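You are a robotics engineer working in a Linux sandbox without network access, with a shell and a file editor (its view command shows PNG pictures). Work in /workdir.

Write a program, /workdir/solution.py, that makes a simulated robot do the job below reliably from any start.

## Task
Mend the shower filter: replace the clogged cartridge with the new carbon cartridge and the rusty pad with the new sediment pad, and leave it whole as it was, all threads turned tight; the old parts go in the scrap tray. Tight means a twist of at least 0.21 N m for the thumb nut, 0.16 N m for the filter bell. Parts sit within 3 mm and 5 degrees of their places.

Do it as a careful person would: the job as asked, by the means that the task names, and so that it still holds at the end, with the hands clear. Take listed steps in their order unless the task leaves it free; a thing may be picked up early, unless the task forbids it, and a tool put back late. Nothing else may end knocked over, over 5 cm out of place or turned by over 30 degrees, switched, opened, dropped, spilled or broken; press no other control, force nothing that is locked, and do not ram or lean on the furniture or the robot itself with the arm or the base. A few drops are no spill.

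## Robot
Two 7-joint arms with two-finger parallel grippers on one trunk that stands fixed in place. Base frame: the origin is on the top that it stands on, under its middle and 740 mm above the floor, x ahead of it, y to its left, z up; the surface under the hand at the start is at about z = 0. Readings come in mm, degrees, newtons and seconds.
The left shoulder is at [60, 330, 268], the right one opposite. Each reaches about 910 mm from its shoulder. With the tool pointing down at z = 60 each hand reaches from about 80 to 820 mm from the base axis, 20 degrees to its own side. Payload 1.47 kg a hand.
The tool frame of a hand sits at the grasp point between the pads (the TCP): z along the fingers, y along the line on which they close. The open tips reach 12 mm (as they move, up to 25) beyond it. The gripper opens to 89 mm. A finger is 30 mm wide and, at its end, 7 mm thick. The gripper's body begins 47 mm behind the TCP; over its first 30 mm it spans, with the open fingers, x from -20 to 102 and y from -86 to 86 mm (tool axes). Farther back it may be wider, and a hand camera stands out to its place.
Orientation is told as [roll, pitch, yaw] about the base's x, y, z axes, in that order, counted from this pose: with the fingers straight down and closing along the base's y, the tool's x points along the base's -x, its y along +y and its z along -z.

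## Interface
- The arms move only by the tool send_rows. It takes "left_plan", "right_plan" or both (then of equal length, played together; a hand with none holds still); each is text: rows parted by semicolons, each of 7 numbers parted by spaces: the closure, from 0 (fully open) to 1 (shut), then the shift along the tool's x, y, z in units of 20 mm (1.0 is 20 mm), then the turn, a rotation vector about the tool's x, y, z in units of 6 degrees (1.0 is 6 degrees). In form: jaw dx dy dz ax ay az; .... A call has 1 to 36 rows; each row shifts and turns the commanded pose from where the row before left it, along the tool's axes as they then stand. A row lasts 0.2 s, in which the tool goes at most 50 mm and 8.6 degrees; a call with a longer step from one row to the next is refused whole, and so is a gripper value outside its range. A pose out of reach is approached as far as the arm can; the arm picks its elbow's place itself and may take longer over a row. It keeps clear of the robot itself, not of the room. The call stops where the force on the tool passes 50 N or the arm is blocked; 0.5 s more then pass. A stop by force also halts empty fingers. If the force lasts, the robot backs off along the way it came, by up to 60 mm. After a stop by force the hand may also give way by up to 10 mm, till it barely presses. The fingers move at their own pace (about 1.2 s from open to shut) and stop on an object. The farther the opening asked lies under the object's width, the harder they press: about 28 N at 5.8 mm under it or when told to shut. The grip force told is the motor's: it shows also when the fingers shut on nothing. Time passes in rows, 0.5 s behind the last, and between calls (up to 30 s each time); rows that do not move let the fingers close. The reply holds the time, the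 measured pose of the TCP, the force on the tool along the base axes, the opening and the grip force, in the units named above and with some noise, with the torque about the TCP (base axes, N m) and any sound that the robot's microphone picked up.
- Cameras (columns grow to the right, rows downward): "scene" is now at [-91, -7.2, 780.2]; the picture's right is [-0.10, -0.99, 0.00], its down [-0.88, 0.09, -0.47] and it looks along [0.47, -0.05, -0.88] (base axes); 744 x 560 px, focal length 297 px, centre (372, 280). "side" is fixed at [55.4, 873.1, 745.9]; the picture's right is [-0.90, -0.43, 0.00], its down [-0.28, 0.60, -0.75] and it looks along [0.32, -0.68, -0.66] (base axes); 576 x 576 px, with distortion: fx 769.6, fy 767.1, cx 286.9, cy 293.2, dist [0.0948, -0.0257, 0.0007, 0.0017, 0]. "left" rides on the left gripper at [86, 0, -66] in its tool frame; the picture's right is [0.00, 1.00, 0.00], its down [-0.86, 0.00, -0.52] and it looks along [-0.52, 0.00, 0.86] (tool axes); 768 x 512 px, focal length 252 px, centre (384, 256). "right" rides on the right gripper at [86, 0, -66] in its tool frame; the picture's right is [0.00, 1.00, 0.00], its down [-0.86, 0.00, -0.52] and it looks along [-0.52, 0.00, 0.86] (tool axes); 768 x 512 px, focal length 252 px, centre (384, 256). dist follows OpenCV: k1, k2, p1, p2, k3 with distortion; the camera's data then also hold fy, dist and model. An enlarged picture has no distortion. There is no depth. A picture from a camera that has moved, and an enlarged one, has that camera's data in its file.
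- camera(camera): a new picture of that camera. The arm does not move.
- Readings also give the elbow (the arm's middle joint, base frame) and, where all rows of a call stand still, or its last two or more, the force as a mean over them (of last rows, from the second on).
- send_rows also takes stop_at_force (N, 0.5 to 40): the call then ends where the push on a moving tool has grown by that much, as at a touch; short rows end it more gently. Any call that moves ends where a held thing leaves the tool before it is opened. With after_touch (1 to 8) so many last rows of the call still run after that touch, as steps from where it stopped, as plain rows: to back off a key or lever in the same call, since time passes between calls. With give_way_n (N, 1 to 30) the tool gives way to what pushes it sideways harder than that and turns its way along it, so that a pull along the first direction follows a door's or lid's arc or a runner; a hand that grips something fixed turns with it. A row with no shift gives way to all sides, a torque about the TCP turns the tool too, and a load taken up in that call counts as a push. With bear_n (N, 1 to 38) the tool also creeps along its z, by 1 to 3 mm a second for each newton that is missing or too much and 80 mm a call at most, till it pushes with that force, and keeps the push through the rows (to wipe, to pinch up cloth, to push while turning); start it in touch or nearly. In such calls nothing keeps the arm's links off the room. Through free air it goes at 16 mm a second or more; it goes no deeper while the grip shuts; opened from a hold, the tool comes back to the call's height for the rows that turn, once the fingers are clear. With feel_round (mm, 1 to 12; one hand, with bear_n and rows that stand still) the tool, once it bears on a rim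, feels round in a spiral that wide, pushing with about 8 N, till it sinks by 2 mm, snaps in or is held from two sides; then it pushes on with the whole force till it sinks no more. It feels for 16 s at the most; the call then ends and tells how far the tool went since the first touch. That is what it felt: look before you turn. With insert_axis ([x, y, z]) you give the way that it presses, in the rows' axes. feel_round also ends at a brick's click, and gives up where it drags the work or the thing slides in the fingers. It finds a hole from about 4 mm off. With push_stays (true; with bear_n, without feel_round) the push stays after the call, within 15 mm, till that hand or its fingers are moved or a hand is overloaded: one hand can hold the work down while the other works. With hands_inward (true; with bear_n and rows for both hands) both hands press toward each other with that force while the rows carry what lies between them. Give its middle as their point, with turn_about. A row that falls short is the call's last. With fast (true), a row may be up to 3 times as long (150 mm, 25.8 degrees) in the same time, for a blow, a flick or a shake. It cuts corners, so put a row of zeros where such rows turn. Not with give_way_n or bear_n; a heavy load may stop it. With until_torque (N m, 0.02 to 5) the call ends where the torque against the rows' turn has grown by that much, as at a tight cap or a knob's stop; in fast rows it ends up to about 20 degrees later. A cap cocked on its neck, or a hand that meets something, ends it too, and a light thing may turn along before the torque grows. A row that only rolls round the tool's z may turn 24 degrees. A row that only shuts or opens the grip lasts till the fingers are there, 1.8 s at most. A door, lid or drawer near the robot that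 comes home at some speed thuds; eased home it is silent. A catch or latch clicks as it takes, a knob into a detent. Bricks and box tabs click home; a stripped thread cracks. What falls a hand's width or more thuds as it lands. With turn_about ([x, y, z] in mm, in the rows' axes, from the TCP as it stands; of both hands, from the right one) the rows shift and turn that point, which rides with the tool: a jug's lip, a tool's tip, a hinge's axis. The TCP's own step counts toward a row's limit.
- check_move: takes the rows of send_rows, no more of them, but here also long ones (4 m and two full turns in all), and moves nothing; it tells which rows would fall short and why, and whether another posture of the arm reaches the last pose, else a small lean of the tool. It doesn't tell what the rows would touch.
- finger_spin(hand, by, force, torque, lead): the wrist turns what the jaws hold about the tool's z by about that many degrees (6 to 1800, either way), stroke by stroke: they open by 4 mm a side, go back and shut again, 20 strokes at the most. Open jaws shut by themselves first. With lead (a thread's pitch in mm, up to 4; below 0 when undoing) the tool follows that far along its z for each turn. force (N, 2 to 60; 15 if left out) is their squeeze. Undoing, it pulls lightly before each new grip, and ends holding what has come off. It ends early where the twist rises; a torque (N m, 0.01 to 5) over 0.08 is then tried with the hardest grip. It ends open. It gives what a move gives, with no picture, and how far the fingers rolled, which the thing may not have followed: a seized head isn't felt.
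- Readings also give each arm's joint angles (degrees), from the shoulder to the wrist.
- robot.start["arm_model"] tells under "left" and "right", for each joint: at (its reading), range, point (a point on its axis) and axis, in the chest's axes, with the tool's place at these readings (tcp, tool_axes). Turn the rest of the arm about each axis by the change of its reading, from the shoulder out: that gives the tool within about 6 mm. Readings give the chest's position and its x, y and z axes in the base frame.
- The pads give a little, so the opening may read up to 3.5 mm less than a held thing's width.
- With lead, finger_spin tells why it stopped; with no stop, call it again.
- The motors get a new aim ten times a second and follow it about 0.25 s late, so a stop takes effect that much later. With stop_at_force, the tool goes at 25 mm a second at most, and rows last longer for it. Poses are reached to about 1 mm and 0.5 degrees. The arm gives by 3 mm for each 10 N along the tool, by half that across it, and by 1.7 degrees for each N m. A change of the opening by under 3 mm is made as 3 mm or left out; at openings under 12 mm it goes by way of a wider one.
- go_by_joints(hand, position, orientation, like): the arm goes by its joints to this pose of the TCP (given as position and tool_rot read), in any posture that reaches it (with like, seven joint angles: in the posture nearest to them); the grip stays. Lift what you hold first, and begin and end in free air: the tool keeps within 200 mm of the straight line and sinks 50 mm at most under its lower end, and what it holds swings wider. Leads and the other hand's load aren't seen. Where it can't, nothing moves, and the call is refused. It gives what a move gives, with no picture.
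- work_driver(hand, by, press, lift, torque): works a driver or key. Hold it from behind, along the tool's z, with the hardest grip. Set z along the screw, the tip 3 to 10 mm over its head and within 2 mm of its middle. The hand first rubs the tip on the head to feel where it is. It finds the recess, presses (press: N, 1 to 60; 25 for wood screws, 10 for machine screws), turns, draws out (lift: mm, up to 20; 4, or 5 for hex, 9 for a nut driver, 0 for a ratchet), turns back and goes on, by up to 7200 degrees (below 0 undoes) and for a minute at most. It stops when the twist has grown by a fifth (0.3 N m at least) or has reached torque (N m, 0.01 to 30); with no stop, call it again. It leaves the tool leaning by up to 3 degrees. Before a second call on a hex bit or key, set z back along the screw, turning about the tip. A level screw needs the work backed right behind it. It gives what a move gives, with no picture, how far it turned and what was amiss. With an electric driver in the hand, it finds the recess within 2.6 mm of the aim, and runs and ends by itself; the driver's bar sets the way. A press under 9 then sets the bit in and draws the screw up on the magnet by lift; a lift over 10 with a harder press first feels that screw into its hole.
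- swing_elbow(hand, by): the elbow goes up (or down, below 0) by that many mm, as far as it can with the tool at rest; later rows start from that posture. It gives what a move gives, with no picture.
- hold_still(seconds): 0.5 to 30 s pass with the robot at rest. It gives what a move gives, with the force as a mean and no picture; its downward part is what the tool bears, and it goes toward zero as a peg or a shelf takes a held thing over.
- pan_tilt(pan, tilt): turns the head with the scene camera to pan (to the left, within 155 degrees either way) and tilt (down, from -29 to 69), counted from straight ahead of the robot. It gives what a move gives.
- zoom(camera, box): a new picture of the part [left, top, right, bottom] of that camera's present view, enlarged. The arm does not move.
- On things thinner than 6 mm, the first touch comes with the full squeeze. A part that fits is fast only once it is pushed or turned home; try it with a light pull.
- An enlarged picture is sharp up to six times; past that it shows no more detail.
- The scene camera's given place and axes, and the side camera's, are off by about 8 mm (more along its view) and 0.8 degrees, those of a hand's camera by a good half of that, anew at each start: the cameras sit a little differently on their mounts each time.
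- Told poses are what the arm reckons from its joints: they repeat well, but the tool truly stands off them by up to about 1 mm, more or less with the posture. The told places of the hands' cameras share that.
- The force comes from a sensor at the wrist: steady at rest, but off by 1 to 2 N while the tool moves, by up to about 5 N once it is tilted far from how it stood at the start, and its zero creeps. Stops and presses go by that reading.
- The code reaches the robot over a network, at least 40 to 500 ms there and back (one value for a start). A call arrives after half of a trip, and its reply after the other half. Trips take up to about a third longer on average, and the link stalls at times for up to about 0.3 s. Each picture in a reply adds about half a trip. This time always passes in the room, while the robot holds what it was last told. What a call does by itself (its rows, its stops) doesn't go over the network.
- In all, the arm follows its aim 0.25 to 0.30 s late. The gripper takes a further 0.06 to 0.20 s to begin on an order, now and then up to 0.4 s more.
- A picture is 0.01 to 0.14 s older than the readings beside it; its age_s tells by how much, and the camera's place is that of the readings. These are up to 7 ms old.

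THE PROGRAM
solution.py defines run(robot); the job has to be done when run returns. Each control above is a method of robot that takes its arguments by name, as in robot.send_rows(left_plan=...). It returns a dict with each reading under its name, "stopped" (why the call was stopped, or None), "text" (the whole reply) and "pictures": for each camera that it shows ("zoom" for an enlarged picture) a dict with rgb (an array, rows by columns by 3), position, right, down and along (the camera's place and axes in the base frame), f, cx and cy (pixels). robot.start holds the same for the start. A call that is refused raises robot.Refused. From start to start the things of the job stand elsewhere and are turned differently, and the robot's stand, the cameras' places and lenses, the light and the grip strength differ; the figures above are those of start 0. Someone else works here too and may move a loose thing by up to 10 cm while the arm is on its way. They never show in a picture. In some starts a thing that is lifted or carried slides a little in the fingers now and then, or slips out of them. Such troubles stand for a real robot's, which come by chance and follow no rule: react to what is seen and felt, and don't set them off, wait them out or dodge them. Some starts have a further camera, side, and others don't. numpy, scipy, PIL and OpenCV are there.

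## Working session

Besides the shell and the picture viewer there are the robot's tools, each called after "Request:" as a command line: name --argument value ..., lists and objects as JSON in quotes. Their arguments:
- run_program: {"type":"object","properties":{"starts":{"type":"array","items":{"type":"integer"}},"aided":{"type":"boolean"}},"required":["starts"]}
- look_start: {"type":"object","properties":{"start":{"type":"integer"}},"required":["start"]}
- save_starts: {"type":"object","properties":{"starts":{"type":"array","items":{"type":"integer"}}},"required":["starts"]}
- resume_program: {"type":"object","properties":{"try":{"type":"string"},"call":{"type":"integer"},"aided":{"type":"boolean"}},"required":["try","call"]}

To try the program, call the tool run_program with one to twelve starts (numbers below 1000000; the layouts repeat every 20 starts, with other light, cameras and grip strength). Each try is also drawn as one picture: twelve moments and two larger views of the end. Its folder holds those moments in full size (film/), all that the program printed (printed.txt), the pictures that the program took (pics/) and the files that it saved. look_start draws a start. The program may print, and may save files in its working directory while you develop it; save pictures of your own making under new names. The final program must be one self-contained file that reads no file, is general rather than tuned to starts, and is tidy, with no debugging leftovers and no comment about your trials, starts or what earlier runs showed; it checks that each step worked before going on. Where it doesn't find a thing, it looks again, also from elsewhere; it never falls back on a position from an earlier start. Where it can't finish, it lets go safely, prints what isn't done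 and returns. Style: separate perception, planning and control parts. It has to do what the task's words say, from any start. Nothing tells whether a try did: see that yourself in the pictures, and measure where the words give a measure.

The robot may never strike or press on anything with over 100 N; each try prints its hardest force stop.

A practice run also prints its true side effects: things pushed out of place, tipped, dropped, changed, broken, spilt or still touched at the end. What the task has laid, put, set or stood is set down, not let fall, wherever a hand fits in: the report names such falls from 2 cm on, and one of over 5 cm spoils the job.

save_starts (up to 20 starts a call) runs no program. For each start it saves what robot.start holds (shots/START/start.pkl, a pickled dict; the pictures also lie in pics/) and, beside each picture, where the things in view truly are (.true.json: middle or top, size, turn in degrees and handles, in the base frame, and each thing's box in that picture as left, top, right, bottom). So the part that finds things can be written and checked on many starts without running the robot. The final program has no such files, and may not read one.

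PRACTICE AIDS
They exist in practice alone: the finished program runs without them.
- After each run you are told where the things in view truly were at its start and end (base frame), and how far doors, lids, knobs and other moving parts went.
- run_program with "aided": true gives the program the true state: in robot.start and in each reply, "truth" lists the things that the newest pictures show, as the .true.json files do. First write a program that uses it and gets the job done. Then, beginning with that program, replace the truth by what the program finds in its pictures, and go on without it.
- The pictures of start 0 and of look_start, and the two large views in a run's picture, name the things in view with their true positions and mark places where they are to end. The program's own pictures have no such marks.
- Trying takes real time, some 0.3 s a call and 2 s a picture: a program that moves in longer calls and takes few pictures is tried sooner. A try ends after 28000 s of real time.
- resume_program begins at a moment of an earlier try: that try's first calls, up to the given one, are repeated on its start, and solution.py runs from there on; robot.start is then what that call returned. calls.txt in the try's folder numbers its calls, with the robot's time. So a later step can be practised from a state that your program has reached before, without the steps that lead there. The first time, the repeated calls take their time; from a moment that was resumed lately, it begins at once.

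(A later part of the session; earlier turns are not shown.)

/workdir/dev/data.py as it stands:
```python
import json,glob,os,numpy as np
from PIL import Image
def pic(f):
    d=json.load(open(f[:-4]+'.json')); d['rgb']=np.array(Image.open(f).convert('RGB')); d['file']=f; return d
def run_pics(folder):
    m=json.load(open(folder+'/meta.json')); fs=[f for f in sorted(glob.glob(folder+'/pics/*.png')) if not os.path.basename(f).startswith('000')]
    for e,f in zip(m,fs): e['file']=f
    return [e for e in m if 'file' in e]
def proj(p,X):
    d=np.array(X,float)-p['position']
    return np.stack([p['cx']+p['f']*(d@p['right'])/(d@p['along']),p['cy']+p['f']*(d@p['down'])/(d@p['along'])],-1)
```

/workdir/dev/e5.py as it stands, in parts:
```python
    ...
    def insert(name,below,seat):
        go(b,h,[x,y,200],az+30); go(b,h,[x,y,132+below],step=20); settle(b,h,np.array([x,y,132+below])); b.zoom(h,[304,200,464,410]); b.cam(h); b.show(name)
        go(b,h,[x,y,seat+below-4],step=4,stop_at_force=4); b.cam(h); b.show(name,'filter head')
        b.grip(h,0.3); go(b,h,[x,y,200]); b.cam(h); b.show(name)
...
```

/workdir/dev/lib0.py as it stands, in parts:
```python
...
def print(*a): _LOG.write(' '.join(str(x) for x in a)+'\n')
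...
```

View /workdir/v/a.png

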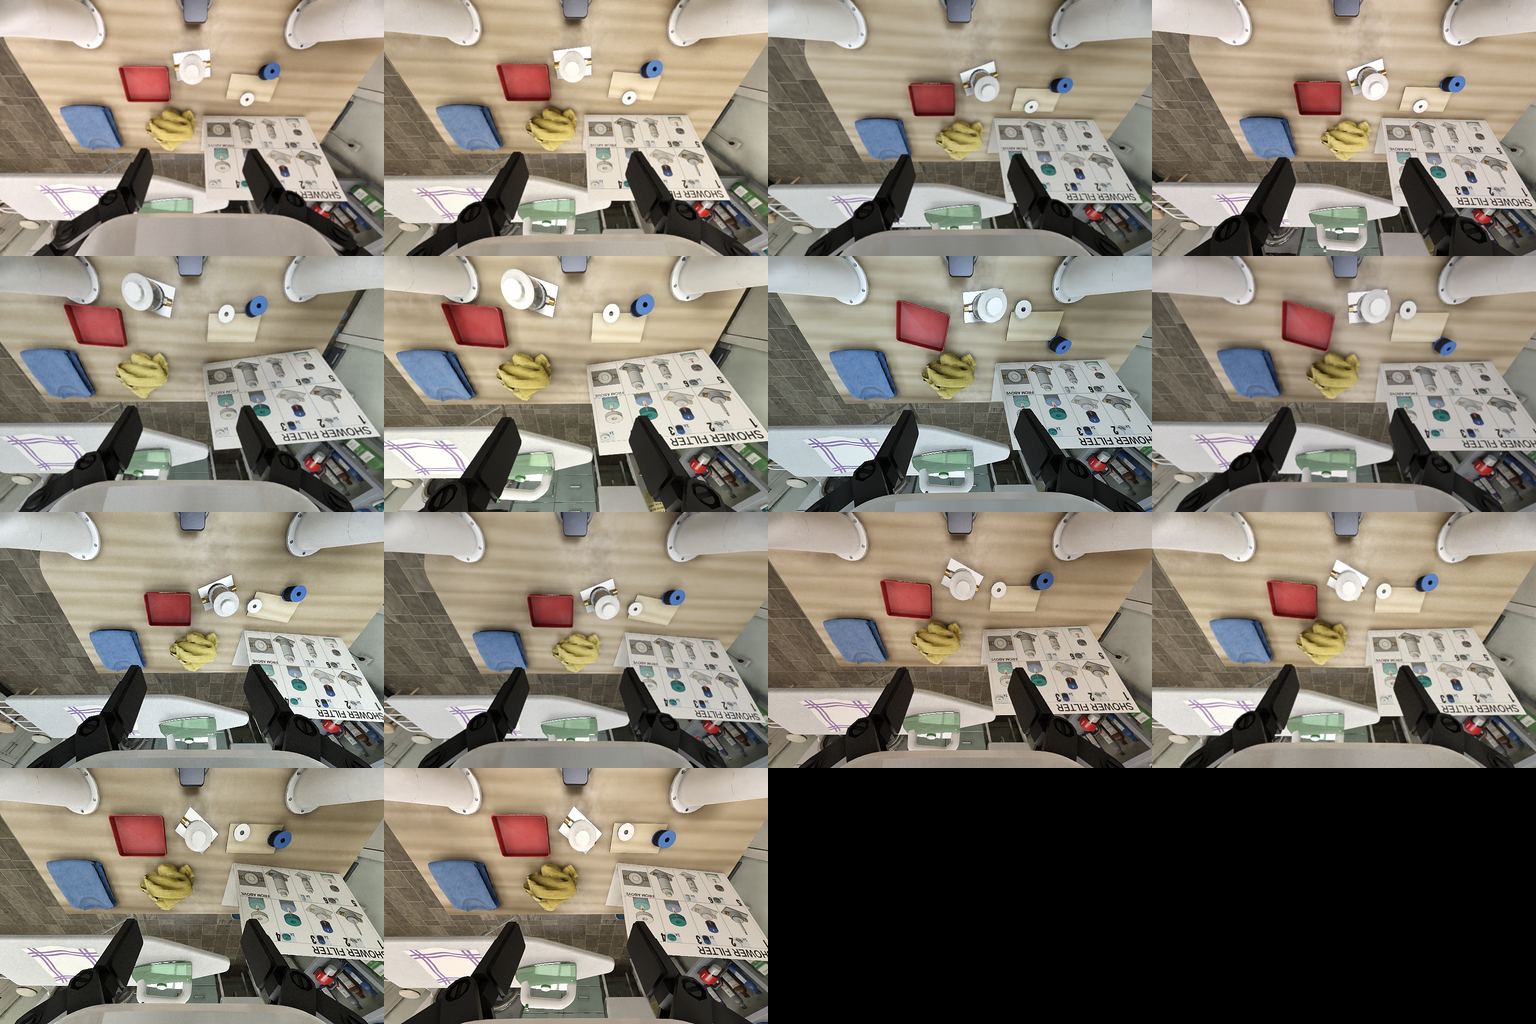

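```bash
mkdir -p /workdir/src && cd /workdir && cat > src/a_geometry.py <<'E'
"""Mend the shower filter.

The file has five parts: geometry, the things of the job, perception, planning
and control, and last the job itself. Lengths are in mm, angles in degrees.
"""
import math
import re
from dataclasses import dataclass

import cv2
import numpy as np
from scipy import ndimage
from scipy.optimize import least_squares
from scipy.spatial.transform import Rotation

# =============================================================================
# Geometry
# =============================================================================

UP = np.array([0.0, 0.0, 1.0])
TOOL_DOWN = np.diag([-1.0, 1.0, -1.0])


def turn(vector):
    """Rotation matrix of a rotation vector in degrees."""
    return Rotation.from_rotvec(np.array(vector, float), degrees=True).as_matrix()


def turn_vector(matrix):
    return Rotation.from_matrix(matrix).as_rotvec(degrees=True)


def swing(start, end):
    """The least rotation that takes one unit vector to another."""
    axis = np.cross(start, end)
    size = np.linalg.norm(axis)
    return turn(axis / size * angle(start, end)) if size > 1e-9 else np.eye(3)


def angle(a, b):
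    return math.degrees(math.acos(np.clip(np.dot(a, b), -1, 1)))


def bearing(vector):
    return math.degrees(math.atan2(vector[1], vector[0]))


def heading(degrees):
    return np.array([math.cos(math.radians(degrees)), math.sin(math.radians(degrees)), 0.0])


def wrap(degrees):
    return (degrees + 180) % 360 - 180


def flat_distance(a, b):
    return math.hypot(a[0] - b[0], a[1] - b[1])


class Pose:
    """A place p and axes R (as columns)."""

    def __init__(self, p=(0, 0, 0), R=None):
        self.p = np.array(p, float)
        self.R = np.eye(3) if R is None else np.array(R, float)

    def __matmul__(self, other):
        return Pose(self.p + self.R @ other.p, self.R @ other.R)

    def __call__(self, points):
        return np.asarray(points, float) @ self.R.T + self.p

    def inverse(self):
        return Pose(-self.R.T @ self.p, self.R.T)

    def local(self, points):
        return (np.asarray(points, float) - self.p) @ self.R

    def moved(self, shift):
        return Pose(self.p + shift, self.R)

    def raised(self, height):
        return self.moved(UP * height)

    def at_height(self, z):
        return Pose([self.p[0], self.p[1], z], self.R)

    def nudged(self, change):
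        """Shifted and turned in its own axes by six numbers."""
        return self @ Pose(change[:3], turn(change[3:]))

    @property
    def axis(self):
        return self.R[:, 2]

    @property
    def yaw(self):
        return bearing(self.R[:, 0])

    @property
    def tilt(self):
        return min(angle(self.axis, UP), angle(self.axis, -UP))


def upright(x, y, z=0.0, yaw=0.0):
    return Pose([x, y, z], turn([0, 0, yaw]))


def tool_down(point, azimuth):
    """The tool pointing down, with its camera toward the azimuth."""
    return Pose(point, turn([0, 0, azimuth - 180]) @ TOOL_DOWN)


E
cat > dev/fit0.py <<'E'
exec(open('/workdir/src/a_geometry.py').read())
@dataclass(frozen=True)
class Cylinder:
    radius: float
    foot: float
    top: float
    bore: float = 0.0
    show: str = 'top foot side'
    def edges(self, eye):
        out=[]
        def rim(r,z):
            a=np.linspace(0,2*np.pi,int(24+2*r),endpoint=False); c,s=np.cos(a),np.sin(a)
            out.append((np.c_[r*c,r*s,0*a+z],np.c_[-s,c,0*a]))
        if 'top' in self.show: rim(self.radius,self.top)
        if 'foot' in self.show: rim(self.radius,self.foot)
        if self.bore and not self.foot<eye[2]<self.top: rim(self.bore,self.top if eye[2]>self.top else self.foot)
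        d=math.hypot(eye[0],eye[1])
        if 'side' in self.show and d>1.2*self.radius:
            z=np.arange(self.foot+2,self.top-1,3.)
            for sg in(1,-1):
                h=self.radius*heading(bearing(eye)+sg*math.degrees(math.acos(self.radius/d)))
                out.append((h+np.outer(z,UP),np.tile(UP,(len(z),1))))
        return out
    def hides(self,P,eye):
        ray=eye-P; dz=np.where(abs(ray[:,2])<1e-6,1e-6,ray[:,2])
        a,b=(self.foot+.3-P[:,2])/dz,(self.top-.3-P[:,2])/dz
        lo,hi=np.maximum(np.minimum(a,b),0),np.minimum(np.maximum(a,b),1)
        t=np.clip(-(P[:,:2]*ray[:,:2]).sum(1)/((ray[:,:2]**2).sum(1)+1e-9),lo,hi)
        return (lo<hi)&(np.hypot(*(P[:,:2]+t[:,None]*ray[:,:2]).T)<self.radius-.1)
@dataclass(frozen=True)
class Slab:
    hx: float
    hy: float
    top: float
    def edges(self,eye):
        out=[]
        for k in range(4):
            n=heading(90*k); t=heading(90*k+90); a,b=(self.hx,self.hy) if k%2==0 else (self.hy,self.hx)
            s=np.arange(-b+6,b-5.9,3.); z=0 if eye@n>a else self.top
            out.append((n*a+np.outer(s,t)+UP*z,np.tile(t,(len(s),1))))
        return out
    def hides(self,P,eye): return np.zeros(len(P),bool)
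def outline(shape,eye):
    es=[e for s in shape for e in s.edges(eye)]; P=np.vstack([e[0] for e in es]); T=np.vstack([e[1] for e in es]); g=np.concatenate([[i]*len(e[0]) for i,e in enumerate(es)])
    k=~np.any([s.hides(P,eye) for s in shape],0); return P[k],T[k],g[k]
class View:
    def __init__(s,pic,mount=Pose()):
        s.told=Pose(pic['position'],Rotation.from_matrix(np.c_[pic['right'],pic['down'],pic['along']]).as_matrix()); s.pose=s.told@mount
        s.f=pic['f']; s.c=np.array([pic['cx'],pic['cy']])-.5; s.rgb=pic['rgb']
        s.lab=cv2.cvtColor(s.rgb.astype(np.float32)/255,cv2.COLOR_RGB2Lab)*np.float32([1,1.5,1.5])
        s.sm=cv2.GaussianBlur(s.lab,(0,0),1.0)
    def project(s,P,pose=None):
        q=(pose or s.pose).local(P); return s.c+s.f*q[...,:2]/q[...,2:]
    def sample(s,uv):
        uv=uv.astype(np.float32); return cv2.remap(s.sm,uv[...,0],uv[...,1],cv2.INTER_LINEAR,borderMode=cv2.BORDER_REPLICATE)
def match(view,shape,pose,reach):
    P,T,g=outline(shape,pose.local(view.pose.p)); W=pose(P); uv=view.project(W); t=view.project(pose(P+.1*T))-uv; t/=np.linalg.norm(t,axis=1)[:,None]+1e-9; n=np.c_[-t[:,1],t[:,0]]
    sc=view.f/view.pose.local(W)[:,2]; h,w=view.rgb.shape[:2]
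    k=(sc>0)&(uv[:,0]>3)&(uv[:,0]<w-4)&(uv[:,1]>3)&(uv[:,1]<h-4); P,uv,t,n,sc,g=P[k],uv[k],t[k],n[k],sc[k],g[k]
    L=max(reach*np.median(sc),2.5); o=np.arange(-math.ceil(L*2)-2,math.ceil(L*2)+3)/2
    prof=sum(view.sample(uv[:,None]+o[None,:,None]*n[:,None]+j*t[:,None]) for j in(-2,0,2))/3
    G=np.linalg.norm(prof[:,2:]-prof[:,:-2],axis=2); o=o[1:-1]
    peak=(G[:,1:-1]>=G[:,:-2])&(G[:,1:-1]>G[:,2:])&(G[:,1:-1]>0.7)
    S=peak*np.sqrt(G[:,1:-1])*np.exp(-(o[1:-1]/L)**2); i=S.argmax(1)+1; r=np.arange(len(i)); ok=S.max(1)>0
    a,b,c=G[r,i-1],G[r,i],G[r,i+1]; off=o[i]+.25*(a-c)/np.minimum(a-2*b+c,-1e-6)
    return dict(P=P[ok],q=(uv+off[:,None]*n)[ok],n=n[ok],sc=sc[ok],w=np.minimum(b/3,1)[ok],g=g[ok],N=len(P))
def resid(view,m,pose,cam=None): return ((view.project(pose(m['P']),cam)-m['q'])*m['n']).sum(1)/m['sc']
def draw(view,shape,pose,m=None):
    im=view.rgb.copy(); P,_,_=outline(shape,pose.local(view.pose.p))
    for u in view.project(pose(P)): cv2.circle(im,tuple(int(v) for v in np.round(u*16)),20,(255,0,0),-1,cv2.LINE_AA,4)
    if m is not None:
        for u in m['q']: cv2.circle(im,tuple(int(v) for v in np.round(u*16)),14,(0,255,0),-1,cv2.LINE_AA,4)
    return im
E
cat > dev/cal0.py <<'E'
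import sys; sys.path.insert(0,'dev')
from data import *
exec(open('dev/fit0.py').read())
def shape(d): return [Slab(d[0],d[1],d[2]),Cylinder(35,5,147,show=''),Cylinder(d[3],140,d[4],show='top'),Cylinder(d[5],147,167,show='top')]
def search(view,shp,pose,span):
    P,T,g=outline(shp,pose.local(view.pose.p)); W=pose(P); uv=view.project(W); t=view.project(pose(P+.1*T))-uv; t/=np.linalg.norm(t,axis=1)[:,None]; n=np.c_[-t[:,1],t[:,0]]
    sc=view.f/view.pose.local(W)[:,2]; s=np.median(sc); im=cv2.GaussianBlur(view.lab,(0,0),s*.8); gx,gy=cv2.Sobel(im,-1,1,0)/8*s,cv2.Sobel(im,-1,0,1)/8*s
    D=np.mgrid[-span:span+1,-span:span+1].reshape(2,-1).T; U=(uv[None]+D[:,None]*sc[None,:,None]).astype(np.float32)
    G=np.linalg.norm(cv2.remap(gx,U[...,0],U[...,1],1)*n[:,0,None]+cv2.remap(gy,U[...,0],U[...,1],1)*n[:,1,None],axis=2)
    S=(G/(G+2)).mean(1); d=D[S.argmax()]; return pose.moved(view.pose.R[:,:2]@d),S.max()
ims=[]
for st in (7,9,12,13):
    es=[e for e in run_pics(f'runs/010_start{st}') if e['tag']=='cal']; T=es[0]['truth']['filter head']
    pics=[pic(e['file']) for e in es]; vs=[View(p) for p in pics]
    pose=upright(*T['centre'][:2],0,T['yaw']); d=np.array([60,42,5,32,147,16.8]); mount=Pose()
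    poses=[search(v,shape(d),pose,12)[0] for v in vs]; print([np.round(p.p-pose.p,1) for p in poses])
    for it,reach in enumerate((4,3,2,1.2,1,.8,.8)):
        ms=[match(v,shape(d),poses[i] if it==0 else pose,reach) for i,v in enumerate(vs)]
        free=it>2
        def res(x):
            mo=mount.nudged(x[:6]); po=pose.nudged([x[6],x[7],0,0,0,x[8]]); dd=x[9:]*free; out=[]
            for v,m in zip(vs,ms):
                P=m['P'].copy(); g=m['g']
                for k in range(4): P[g==k]+=heading(90*k)*dd[k%2]
                P[(g<4)&(P[:,2]>0),2]+=dd[2]
                P[g==4,:2]*=1+dd[3]/d[3]; P[g==4,2]+=dd[4]; P[g==5,:2]*=1+dd[5]/d[5]
                out.append(resid(v,dict(m,P=P),po,v.told@mo)*m['w'])
            return np.concatenate(out+[x[9:]*.01])
        x=least_squares(res,np.zeros(15),loss='cauchy',f_scale=reach/4).x
        mount=mount.nudged(x[:6]); pose=pose.nudged([x[6],x[7],0,0,0,x[8]]); d=d+x[9:]*free
        for v in vs: v.pose=v.told@mount
    print(st,'mount',mount.p.round(2),turn_vector(mount.R).round(2),'pose',(pose.p[:2]-T['centre'][:2]).round(2),round(pose.yaw-T['yaw'],2),'dims',d.round(2))
    for v in vs:
        m=match(v,shape(d),pose,1); r=resid(v,m,pose); print('   ',m['N'],len(r),(abs(r)<.4).mean().round(2),[round(float(np.median(r[m['g']==k])),2) if (m['g']==k).any() else None for k in range(6)],[round(float(np.median(abs(r[m['g']==k]))),2) for k in(4,5)])
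    ims+= [draw(v,shape(d),pose) for v in vs[1:3]]
Image.fromarray(np.vstack([np.hstack(ims[i:i+2]) for i in (0,2)])).save('v/a.png')
E
time python3 dev/cal0.py
```

```text
[array([-2.3,  5.8, -1. ]), array([-0.5,  5. ,  0. ]), array([-5.1,  0.3,  0.5]), array([ 0.4, -4. , -0. ]), array([ 0.3, -3. , -0. ])]
7 mount [-3.57  0.49  3.82] [ 0.14 -0.32  0.21] pose [-0.51  0.89] -0.69 dims [ 59.38  41.38   7.85  32.33 143.76  16.74]
    129 102 0.85 [0.01, 1.14, 0.24, -0.01, None, 0.05] [nan, 0.24]
    122 113 0.64 [-0.08, 0.07, -0.14, 1.16, None, -0.17] [nan, 0.3]
    107 104 0.8 [0.96, -0.01, -0.3, -0.03, None, -0.01] [nan, 0.26]
    124 112 0.79 [-0.25, -0.04, -0.21, 0.92, None, 0.06] [nan, 0.24]
    131 119 0.71 [0.37, 0.06, 0.2, 1.41, None, 0.07] [nan, 0.26]
[array([1.5, 1.6, 0.5]), array([1.1, 0.6, 0.5]), array([ 5. , -1. , -0.5]), array([ 0.8, -0.3, -0.5]), array([-0.1,  2.2,  0.5])]
9 mount [-7.11  4.41 -8.73] [ 0.99  1.66 -2.72] pose [0.5  0.08] 2.68 dims [ 59.31  41.32   6.34  31.87 145.58  16.57]
    143 110 0.8 [0.17, 0.08, -0.03, -0.03, None, -0.26] [nan, 0.43]
    142 96 0.65 [-0.41, None, 0.18, -0.32, None, 0.15] [nan, 0.34]
    98 67 0.87 [None, -0.24, -0.46, 0.04, None, -0.1] [nan, 0.3]
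    142 90 0.67 [0.63, 0.15, -0.1, None, None, 0.05] [nan, 0.27]
    140 118 0.86 [0.19, 0.04, 0.01, 0.9, None, -0.04] [nan, 0.15]
[array([-7.1, -4.9, -3.1]), array([-6.3, -5.2, -2.5]), array([-4.1,  6.8, -3.1]), array([ 6.3,  5.2, -2.6]), array([ 9.1,  5.4, -4.1])]
12 mount [6.63 3.72 1.85] [-0.29  0.06 -0.01] pose [ 0.19 -0.11] 0.25 dims [ 58.2   39.97  12.36  32.29 143.91  16.68]
    117 100 0.97 [-0.0, -0.09, 0.06, -0.07, None, 0.05] [nan, 0.2]
    114 114 0.97 [0.14, -0.05, 0.04, 0.14, None, 0.04] [nan, 0.14]
    105 104 0.6 [0.77, -0.69, -0.42, -0.1, None, 0.05] [nan, 0.18]
    113 109 0.78 [-0.11, 0.54, -0.16, 0.22, None, -0.05] [nan, 0.21]
    122 108 0.81 [0.09, 0.19, 0.04, 0.19, None, 0.0] [nan, 0.31]
[array([ 3.2, -6.6,  2.6]), array([ 2.3, -6.5,  2.1]), array([-8.2, -0.3,  1. ]), array([-1.8,  9.5,  2.1]), array([-2.3, 11.6,  2.6])]
13 mount [ 8.17 -1.24 -3.58] [ 1.3  -0.26  0.01] pose [-0.71  1.81] -0.31 dims [ 59.47  42.19   7.26  32.53 143.73  16.56]
    141 108 0.89 [-0.07, 0.05, -0.03, 0.02, None, 0.0] [nan, 0.15]
    140 101 0.6 [0.02, 0.86, 0.51, -0.2, None, -0.02] [nan, 0.24]
    118 97 0.85 [None, -0.04, -0.4, 0.09, None, 0.06] [nan, 0.29]
    140 124 0.81 [0.13, 0.04, -0.65, -0.83, None, -0.03] [nan, 0.17]
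    144 138 0.85 [-0.07, 0.02, 0.03, -0.53, None, -0.01] [nan, 0.22]
numpy/_core/fromnumeric.py:3860: RuntimeWarning: Mean of empty slice.
  return _methods._mean(a, axis=axis, dtype=dtype,
numpy/_core/_methods.py:144: RuntimeWarning: invalid value encountered in scalar divide
  ret = ret.dtype.type(ret / rcount)

real	0m5.336s
user	0m6.254s
sys	0m0.281s
```

View /workdir/v/a.png

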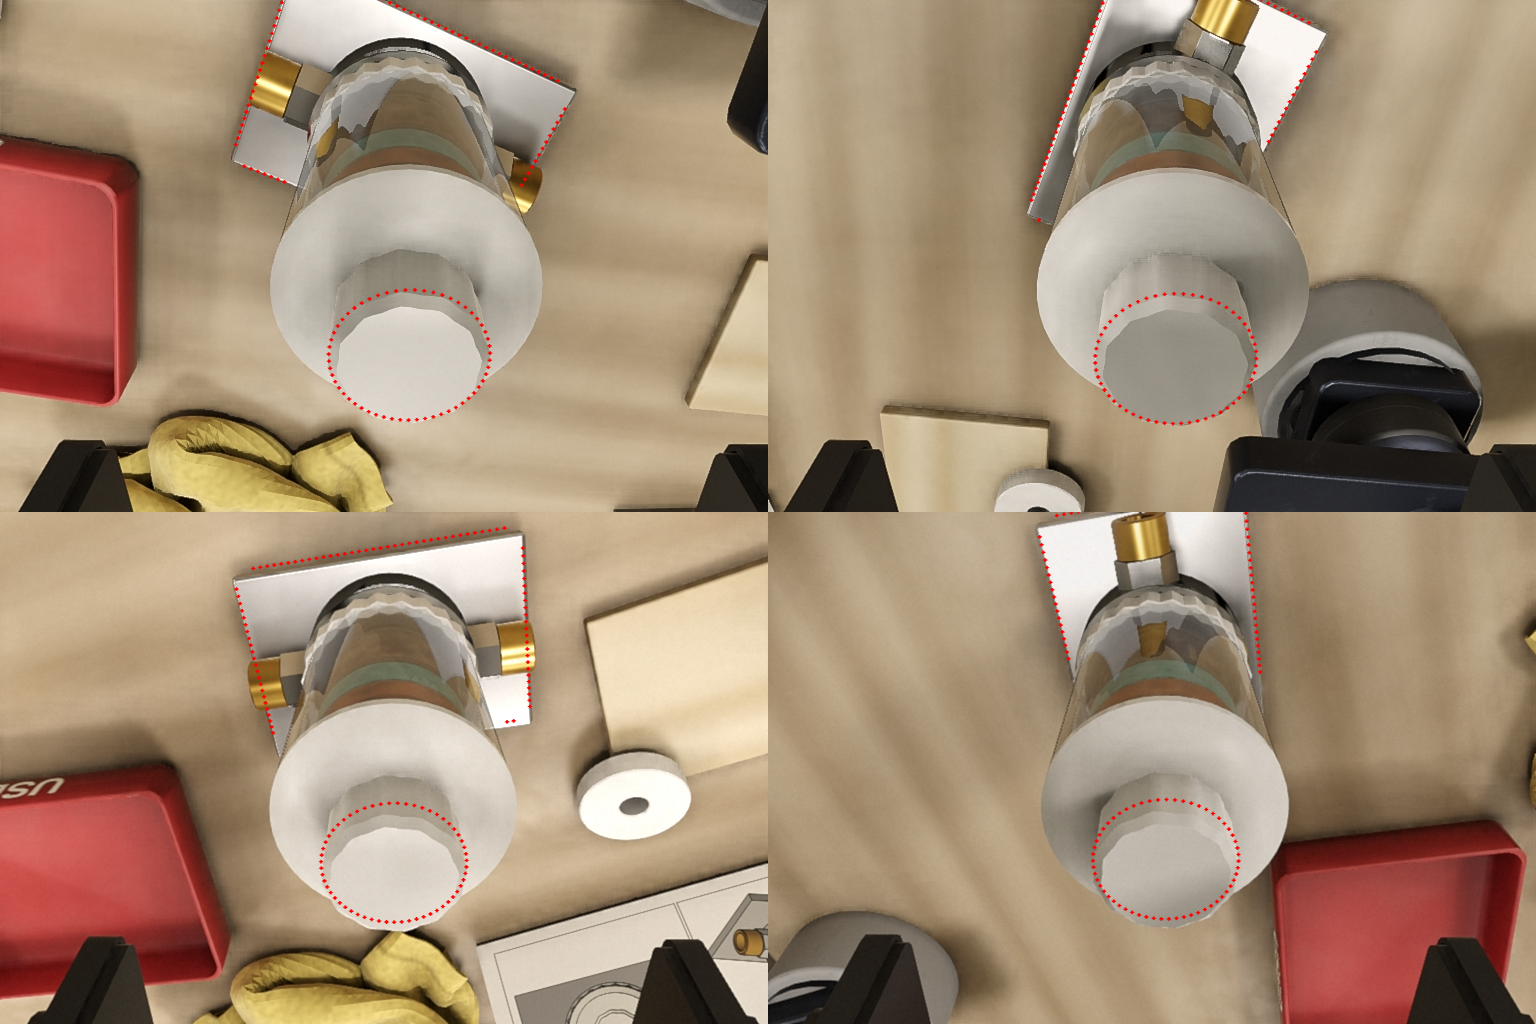

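```bash
cd /workdir && cat > dev/cal0.py <<'E'
import sys,warnings; sys.path.insert(0,'dev'); warnings.simplefilter('ignore')
from data import *
exec(open('dev/fit0.py').read())
def shape(d): return [Slab(d[0],d[1],d[2]),Cylinder(35,8,50,show=''),Cylinder(31,50,138,show=''),Cylinder(d[3],140,d[4],show='top'),Cylinder(d[5],147,167,show='top'),Cylinder(17,147,165,show='')]
def search(view,shp,pose,span):
    P,T,g=outline(shp,pose.local(view.pose.p)); W=pose(P); uv=view.project(W); t=view.project(pose(P+.1*T))-uv; t/=np.linalg.norm(t,axis=1)[:,None]; n=np.c_[-t[:,1],t[:,0]]
    sc=view.f/view.pose.local(W)[:,2]; s=np.median(sc); im=cv2.GaussianBlur(view.lab,(0,0),s*.8); gx,gy=cv2.Sobel(im,-1,1,0)/8*s,cv2.Sobel(im,-1,0,1)/8*s
    D=np.mgrid[-span:span+1,-span:span+1].reshape(2,-1).T; U=(uv[None]+D[:,None]*sc[None,:,None]).astype(np.float32)
    G=np.linalg.norm(cv2.remap(gx,U[...,0],U[...,1],1)*n[:,0,None]+cv2.remap(gy,U[...,0],U[...,1],1)*n[:,1,None],axis=2)
    S=(G/(G+2)).mean(1); d=D[S.argmax()]; return pose.moved(view.pose.R[:,:2]@d),S.max()
def single(v,shp,pose):
    for reach in (3,2,1.2):
        m=match(v,shp,pose,reach); x=least_squares(lambda x:np.r_[resid(v,m,pose.nudged(x))*m['w'],x*[.02,.02,.02,.3,.3,.1]],np.zeros(6),loss='cauchy',f_scale=reach/4).x; pose=pose.nudged(x)
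    return pose
ims=[]
for st in (7,9,12,13):
    es=[e for e in run_pics(f'runs/010_start{st}') if e['tag']=='cal']; T=es[0]['truth']['filter head']
    pics=[pic(e['file']) for e in es]; vs=[View(p) for p in pics]
    pose=upright(*T['centre'][:2],0,T['yaw']); d=np.array([60,42,7,32,145,15.]); mount=Pose()
    poses=[single(v,shape(d),search(v,shape(d),pose,12)[0]) for v in vs]
    for it,reach in enumerate((2,2,2,1.2,1,.8,.8,.6,.6)):
        ms=[match(v,shape(d),poses[i] if it==0 else pose,reach) for i,v in enumerate(vs)]
        free=it>0
        def res(x):
            mo=mount.nudged(x[:6]); po=pose.nudged([x[6],x[7],0,0,0,x[8]]); dd=x[9:]*free; out=[]
            for v,m in zip(vs,ms):
                P=m['P'].copy(); g=m['g']
                for k in range(4): P[g==k]+=heading(90*k)*dd[k%2]
                P[(g<4)&(P[:,2]>0),2]+=dd[2]
                P[g==4,:2]*=1+dd[3]/d[3]; P[g==4,2]+=dd[4]; P[g==5,:2]*=1+dd[5]/d[5]
                out.append(resid(v,dict(m,P=P),po,v.told@mo)*m['w'])
            return np.concatenate(out+[x[9:]*.01])
        x=least_squares(res,np.zeros(15),loss='cauchy',f_scale=reach/4 if it else 3).x
        mount=mount.nudged(x[:6]); pose=pose.nudged([x[6],x[7],0,0,0,x[8]]); d=d+x[9:]*free
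        for v in vs: v.pose=v.told@mount
    print(st,'mount',mount.p.round(2),turn_vector(mount.R).round(2),'pose',(pose.p[:2]-T['centre'][:2]).round(2),round(pose.yaw-T['yaw'],2),'dims',d.round(2))
    for v in vs:
        m=match(v,shape(d),pose,1); r=resid(v,m,pose); print('   ',m['N'],len(r),(abs(r)<.4).mean().round(2),[round(float(np.median(r[m['g']==k])),2) if (m['g']==k).any() else None for k in range(6)],[round(float(np.median(abs(r[m['g']==k]))),2) for k in(4,5)])
    ims+= [draw(v,shape(d),pose) for v in vs[1:3]]
Image.fromarray(np.vstack([np.hstack(ims[i:i+2]) for i in (0,2)])).save('v/a.png')
E
time python3 dev/cal0.py
```

```text
7 mount [-4.38 -2.06  5.91] [-0.26 -0.08 -0.14] pose [-0.2  0.8] -0.39 dims [ 58.85  40.6    8.02  32.49 136.57  14.79]
    163 152 0.85 [0.2, 0.11, -0.07, 0.01, -0.01, -0.02] [0.14, 0.26]
    161 159 0.79 [-0.15, -0.08, 0.07, 0.44, -0.13, -0.05] [0.14, 0.17]
    143 143 0.83 [0.95, -0.17, -0.4, -0.52, 0.09, 0.01] [0.09, 0.14]
    161 156 0.88 [-0.7, -0.05, 0.01, 0.15, 0.08, 0.03] [0.1, 0.14]
    170 157 0.78 [-0.0, 0.41, 0.05, 0.32, -0.04, -0.04] [0.05, 0.15]
9 mount [-3.07  0.38 -9.96] [ 0.5   0.3  -0.54] pose [0.39 0.18] 0.19 dims [ 58.15  39.75  12.46  32.63 141.11  16.56]
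    230 207 0.95 [-0.02, 0.01, -0.09, -0.01, 0.06, 0.0] [0.08, 0.19]
    215 206 0.76 [-0.03, -0.07, 0.21, 0.97, -0.05, -0.01] [0.23, 0.13]
    184 180 0.81 [None, -0.78, 0.86, -0.08, -0.12, 0.05] [0.24, 0.14]
    214 199 0.8 [0.45, 0.02, 0.5, 0.48, -0.09, 0.07] [0.23, 0.16]
    213 207 0.78 [-0.31, -0.01, -0.02, 0.63, -0.17, -0.06] [0.21, 0.17]
12 mount [7.18 3.55 1.89] [-0.34 -0.1   0.31] pose [ 0.13 -0.12] -0.3 dims [ 58.3   39.65  12.28  32.5  141.8   16.64]
    209 194 0.9 [0.12, -0.58, -0.06, -0.13, -0.0, 0.04] [0.04, 0.17]
    190 190 0.94 [0.23, -0.41, 0.02, 0.05, 0.04, -0.03] [0.08, 0.14]
    181 180 0.86 [0.73, 0.01, -0.05, -0.36, -0.01, 0.04] [0.12, 0.15]
    191 187 0.77 [-0.09, 0.46, -0.01, -0.03, -0.21, -0.05] [0.24, 0.15]
    197 186 0.85 [0.23, 0.39, -0.03, 0.34, 0.02, 0.0] [0.04, 0.17]
13 mount [ 7.49 -3.79 -3.63] [ 0.59 -0.03 -0.1 ] pose [-0.1  1.9] -0.06 dims [ 59.09  40.32   9.5   32.69 141.17  16.64]
    231 201 0.91 [0.06, -0.09, -0.12, 0.0, 0.1, -0.05] [0.13, 0.17]
    216 211 0.48 [0.3, -0.65, 0.45, 1.06, -0.04, 0.03] [0.28, 0.28]
    186 184 0.78 [None, -0.06, 0.61, -0.33, -0.13, 0.05] [0.2, 0.19]
    215 204 0.85 [-0.14, 0.01, -0.13, 0.08, -0.21, -0.02] [0.23, 0.16]
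    217 211 0.83 [0.2, 0.0, -0.08, 0.32, -0.02, -0.05] [0.09, 0.18]
real	0m6.924s
user	0m9.987s
sys	0m0.226s
```

View /workdir/v/a.png

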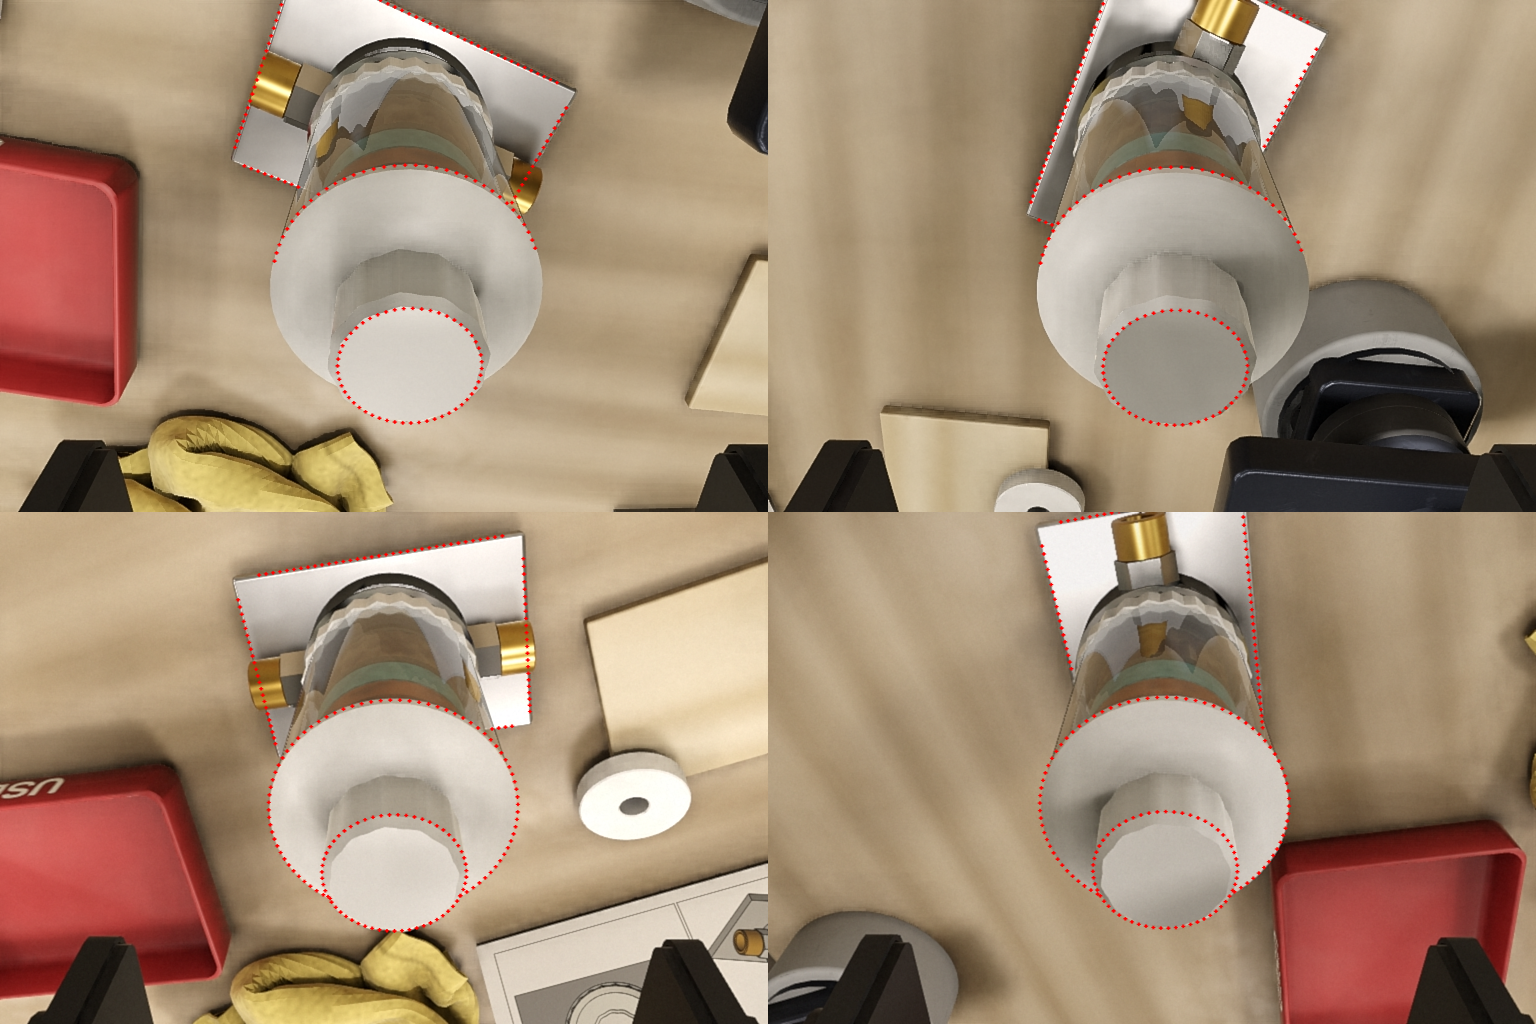

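```bash
cd /workdir && python3 - <<'E'
from PIL import Image
def crop(f,b,s=2): im=Image.open(f).convert('RGB').crop(b); return im.resize((im.width*s,im.height*s),Image.BICUBIC)
a=[crop('runs/010_start9/pics/013_zoom.png',(220,0,604,256)),crop('runs/010_start9/pics/013_zoom.png',(200,180,584,436)),crop('runs/009_start0/pics/400_zoom.png',(0,0,768,512),1),crop('runs/006_start0/pics/244_zoom.png',(0,0,768,512),1),crop('runs/005_start0/pics/099_zoom.png',(0,0,768,512),1),crop('runs/006_start0/pics/223_zoom.png',(0,0,768,512),1)]
o=Image.new('RGB',(1536,1536))
for i,im in enumerate(a): o.paste(im,(i%2*768,i//2*512))
o.save('v/a.png')
E
```

```text
(no output)
```

View /workdir/v/a.png

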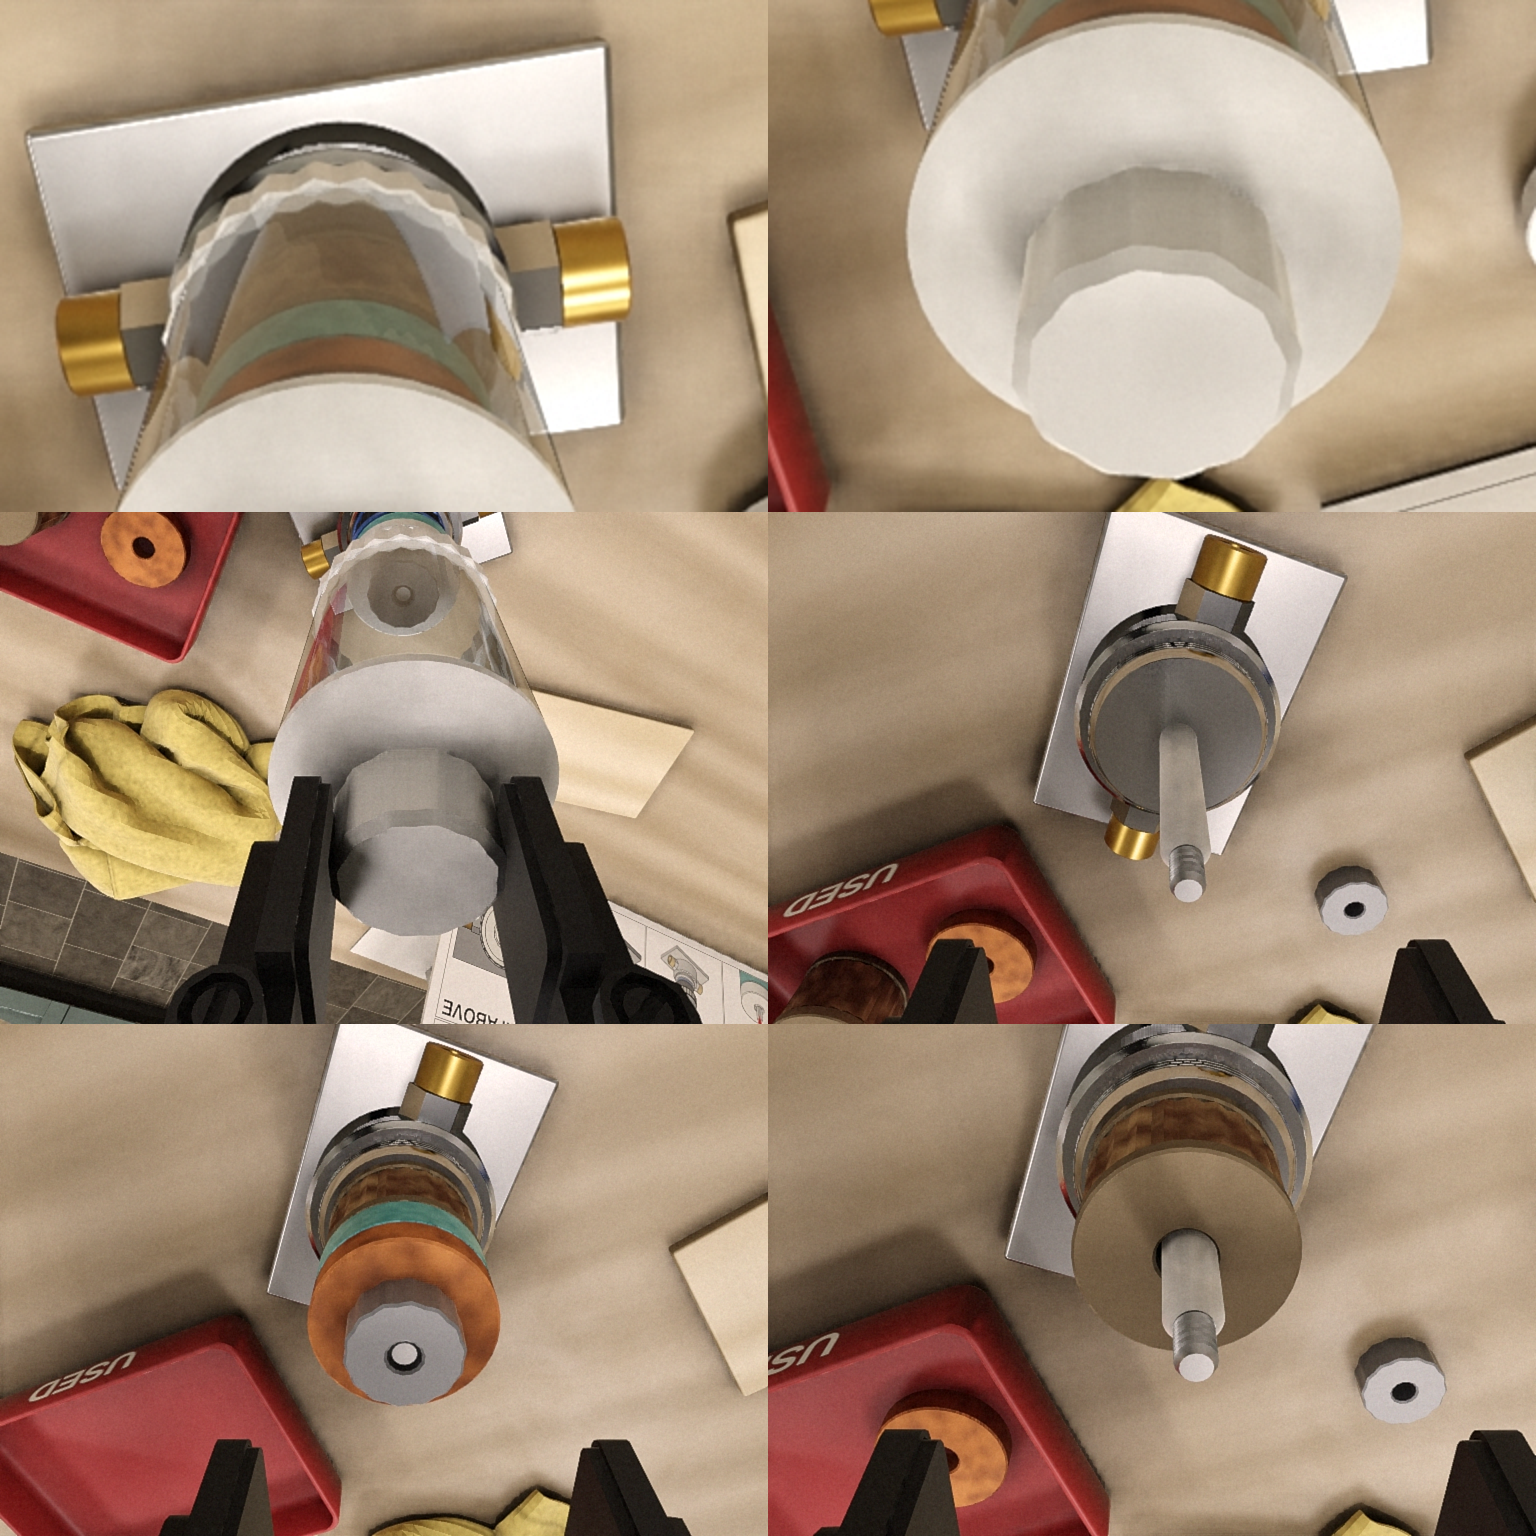

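```bash
cd /workdir && cat > dev/cal1.py <<'E'
import sys,warnings; sys.path.insert(0,'dev'); warnings.simplefilter('ignore')
src=open('dev/cal0.py').read(); exec(src[:src.index('ims=[]')])
class Top(Slab):
    def edges(self,eye): return Slab.edges(self,np.array([0,0,1e3]))
def shape(d): return [Top(d[0],d[1],d[2]),Cylinder(36,8,50,show=''),Cylinder(31,50,130,show=''),Cylinder(d[3],d[4],d[5],show='top foot'),Cylinder(d[6],147,167,show='top'),Cylinder(d[7],147,d[8],show='top')]
d=np.array([59.3,41.3,6,32.5,136.5,139.5,14.8,16.6,165.]); S={}
for st in (7,9,12,13):
    es=[e for e in run_pics(f'runs/010_start{st}') if e['tag']=='cal']; T=es[0]['truth']['filter head']
    S[st]=dict(vs=[View(pic(e['file'])) for e in es],pose=upright(*T['centre'][:2],0,T['yaw']),T=T,mount=Pose())
    S[st]['poses']=[single(v,shape(d),search(v,shape(d),S[st]['pose'],12)[0]) for v in S[st]['vs']]
for it,reach in enumerate((2,2,1.5,1.2,1,.8,.8,.6,.6,.6)):
    for s in S.values(): s['ms']=[match(v,shape(d),s['poses'][i] if it==0 else s['pose'],reach) for i,v in enumerate(s['vs'])]
    free=it>1
    def res(X):
        dd=X[:9]*free; out=[X[:9]*.01]
        for j,s in enumerate(S.values()):
            x=X[9+9*j:18+9*j]; mo=s['mount'].nudged(x[:6]); po=s['pose'].nudged([x[6],x[7],0,0,0,x[8]])
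            for v,m in zip(s['vs'],s['ms']):
                P=m['P'].copy(); g=m['g']
                for k in range(4): P[g==k]+=heading(90*k)*dd[k%2]
                P[g<4,2]+=dd[2]; P[(g==4)|(g==5),:2]*=1+dd[3]/d[3]; P[g==4,2]+=dd[5]; P[g==5,2]+=dd[4]; P[g==6,:2]*=1+dd[6]/d[6]; P[g==7,:2]*=1+dd[7]/d[7]; P[g==7,2]+=dd[8]
                out.append(resid(v,dict(m,P=P),po,v.told@mo)*m['w'])
        return np.concatenate(out)
    X=least_squares(res,np.zeros(45),loss='cauchy',f_scale=reach/4 if it else 3,max_nfev=12).x; d=d+X[:9]*free
    for j,s in enumerate(S.values()):
        x=X[9+9*j:18+9*j]; s['mount']=s['mount'].nudged(x[:6]); s['pose']=s['pose'].nudged([x[6],x[7],0,0,0,x[8]])
        for v in s['vs']: v.pose=v.told@s['mount']
    print(d.round(2))
ims=[]
for st,s in S.items():
    mount,pose,T=s['mount'],s['pose'],s['T']
    print(st,'mount',mount.p.round(2),turn_vector(mount.R).round(2),'pose',(pose.p[:2]-T['centre'][:2]).round(2),round(pose.yaw-T['yaw'],2))
    for v in s['vs']:
        m=match(v,shape(d),pose,1); r=resid(v,m,pose); print('   ',m['N'],len(r),(abs(r)<.4).mean().round(2),[round(float(np.median(r[m['g']==k])),2) if (m['g']==k).any() else None for k in range(8)],[round(float(np.median(abs(r[m['g']==k]))),2) for k in(4,5,6,7)])
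    ims+= [draw(v,shape(d),pose) for v in s['vs'][1:3]]
Image.fromarray(np.vstack([np.hstack(ims[i:i+2]) for i in (0,6)])).save('v/a.png')
E
time python3 dev/cal1.py
```

```text
[ 59.3  41.3   6.   32.5 136.5 139.5  14.8  16.6 165. ]
[ 59.3  41.3   6.   32.5 136.5 139.5  14.8  16.6 165. ]
[ 58.74  40.96   7.4   32.61 137.44 139.06  14.79  16.68 164.66]
[ 58.68  40.95   7.49  32.6  137.42 139.1   14.78  16.68 164.67]
[ 58.64  40.94   7.6   32.57 137.33 139.21  14.78  16.67 164.68]
[ 58.6   40.91   7.82  32.53 137.15 139.42  14.77  16.67 164.71]
[ 58.59  40.89   7.93  32.49 137.   139.59  14.76  16.67 164.72]
[ 58.59  40.88   8.16  32.46 136.87 139.74  14.75  16.67 164.76]
[ 58.6   40.86   8.26  32.47 136.86 139.76  14.75  16.67 164.76]
[ 58.61  40.87   8.26  32.47 136.86 139.76  14.75  16.67 164.76]
7 mount [-4.26 -2.19  6.28] [-0.32 -0.13 -0.23] pose [-0.28  0.72] -0.24
    308 279 0.91 [-0.13, -0.03, -0.08, 0.09, -0.04, 0.1, 0.08, 0.07] [0.12, 0.12, 0.17, 0.17]
    288 286 0.93 [-0.36, -0.01, 0.02, 0.05, -0.01, -0.08, -0.02, 0.02] [0.08, 0.11, 0.14, 0.15]
    269 265 0.92 [0.62, -0.04, -0.82, 0.02, -0.02, 0.1, 0.02, 0.02] [0.13, 0.1, 0.15, 0.15]
    289 278 0.76 [-0.58, -0.59, 0.7, 0.31, -0.08, 0.0, 0.01, -0.06] [0.09, 0.04, 0.14, 0.14]
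    298 278 0.77 [0.04, -0.72, 0.79, 0.3, -0.04, -0.05, -0.06, -0.01] [0.08, 0.08, 0.13, 0.13]
9 mount [-2.91 -1.52 -8.78] [ 0.27  0.24 -0.55] pose [0.5  0.05] -0.07
    323 294 0.86 [-0.31, 0.08, 0.28, 0.15, -0.01, 0.01, 0.08, 0.03] [0.09, 0.07, 0.18, 0.2]
    307 299 0.9 [-0.32, -0.03, 0.38, 0.21, 0.03, 0.02, -0.07, 0.01] [0.05, 0.06, 0.15, 0.13]
    277 272 0.93 [None, -0.06, 0.21, 0.15, -0.02, -0.03, -0.0, 0.04] [0.04, 0.08, 0.14, 0.18]
    306 288 0.78 [-0.28, -0.34, 0.05, 0.35, -0.11, 0.18, -0.0, 0.04] [0.19, 0.18, 0.2, 0.17]
    307 295 0.81 [-0.36, -0.55, 0.1, -0.04, -0.05, -0.0, -0.02, -0.09] [0.09, 0.03, 0.18, 0.17]
12 mount [7.3  2.13 3.63] [-0.42 -0.15  0.52] pose [ 0.14 -0.1 ] -0.68
    300 278 0.86 [-0.02, -0.1, 0.08, 0.58, -0.01, 0.11, 0.09, 0.04] [0.04, 0.12, 0.17, 0.18]
    280 280 0.87 [-0.15, 0.01, 0.15, 0.46, -0.01, -0.07, -0.1, -0.0] [0.08, 0.1, 0.2, 0.18]
    269 264 0.89 [0.14, -0.52, 0.22, 0.21, 0.04, 0.03, -0.0, 0.05] [0.07, 0.03, 0.13, 0.14]
    281 268 0.84 [-0.01, 0.92, -0.37, 0.38, -0.15, 0.04, -0.06, -0.03] [0.15, 0.06, 0.16, 0.15]
    288 271 0.93 [0.0, -0.18, -0.06, 0.1, -0.02, 0.03, -0.03, -0.0] [0.07, 0.04, 0.16, 0.15]
13 mount [ 7.99 -5.8  -1.77] [ 0.28 -0.13 -0.18] pose [0.22 1.85] -0.12
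    321 286 0.86 [0.42, -0.01, -0.02, 0.07, -0.08, -0.02, 0.03, 0.03] [0.12, 0.1, 0.15, 0.19]
    304 302 0.91 [-0.03, -0.07, 0.28, 0.19, 0.01, 0.01, -0.02, -0.02] [0.08, 0.09, 0.19, 0.15]
    277 274 0.93 [-0.35, -0.09, -0.3, -0.13, -0.01, 0.03, 0.03, 0.06] [0.06, 0.03, 0.18, 0.18]
    306 295 0.71 [-0.14, -0.18, -0.64, 0.05, -0.34, 0.05, -0.2, -0.17] [0.37, 0.12, 0.32, 0.27]
    309 301 0.68 [0.43, -0.64, -0.86, 0.07, -0.04, -0.03, -0.01, -0.03] [0.13, 0.05, 0.17, 0.17]
real	0m15.886s
user	0m21.737s
sys	0m0.551s
```

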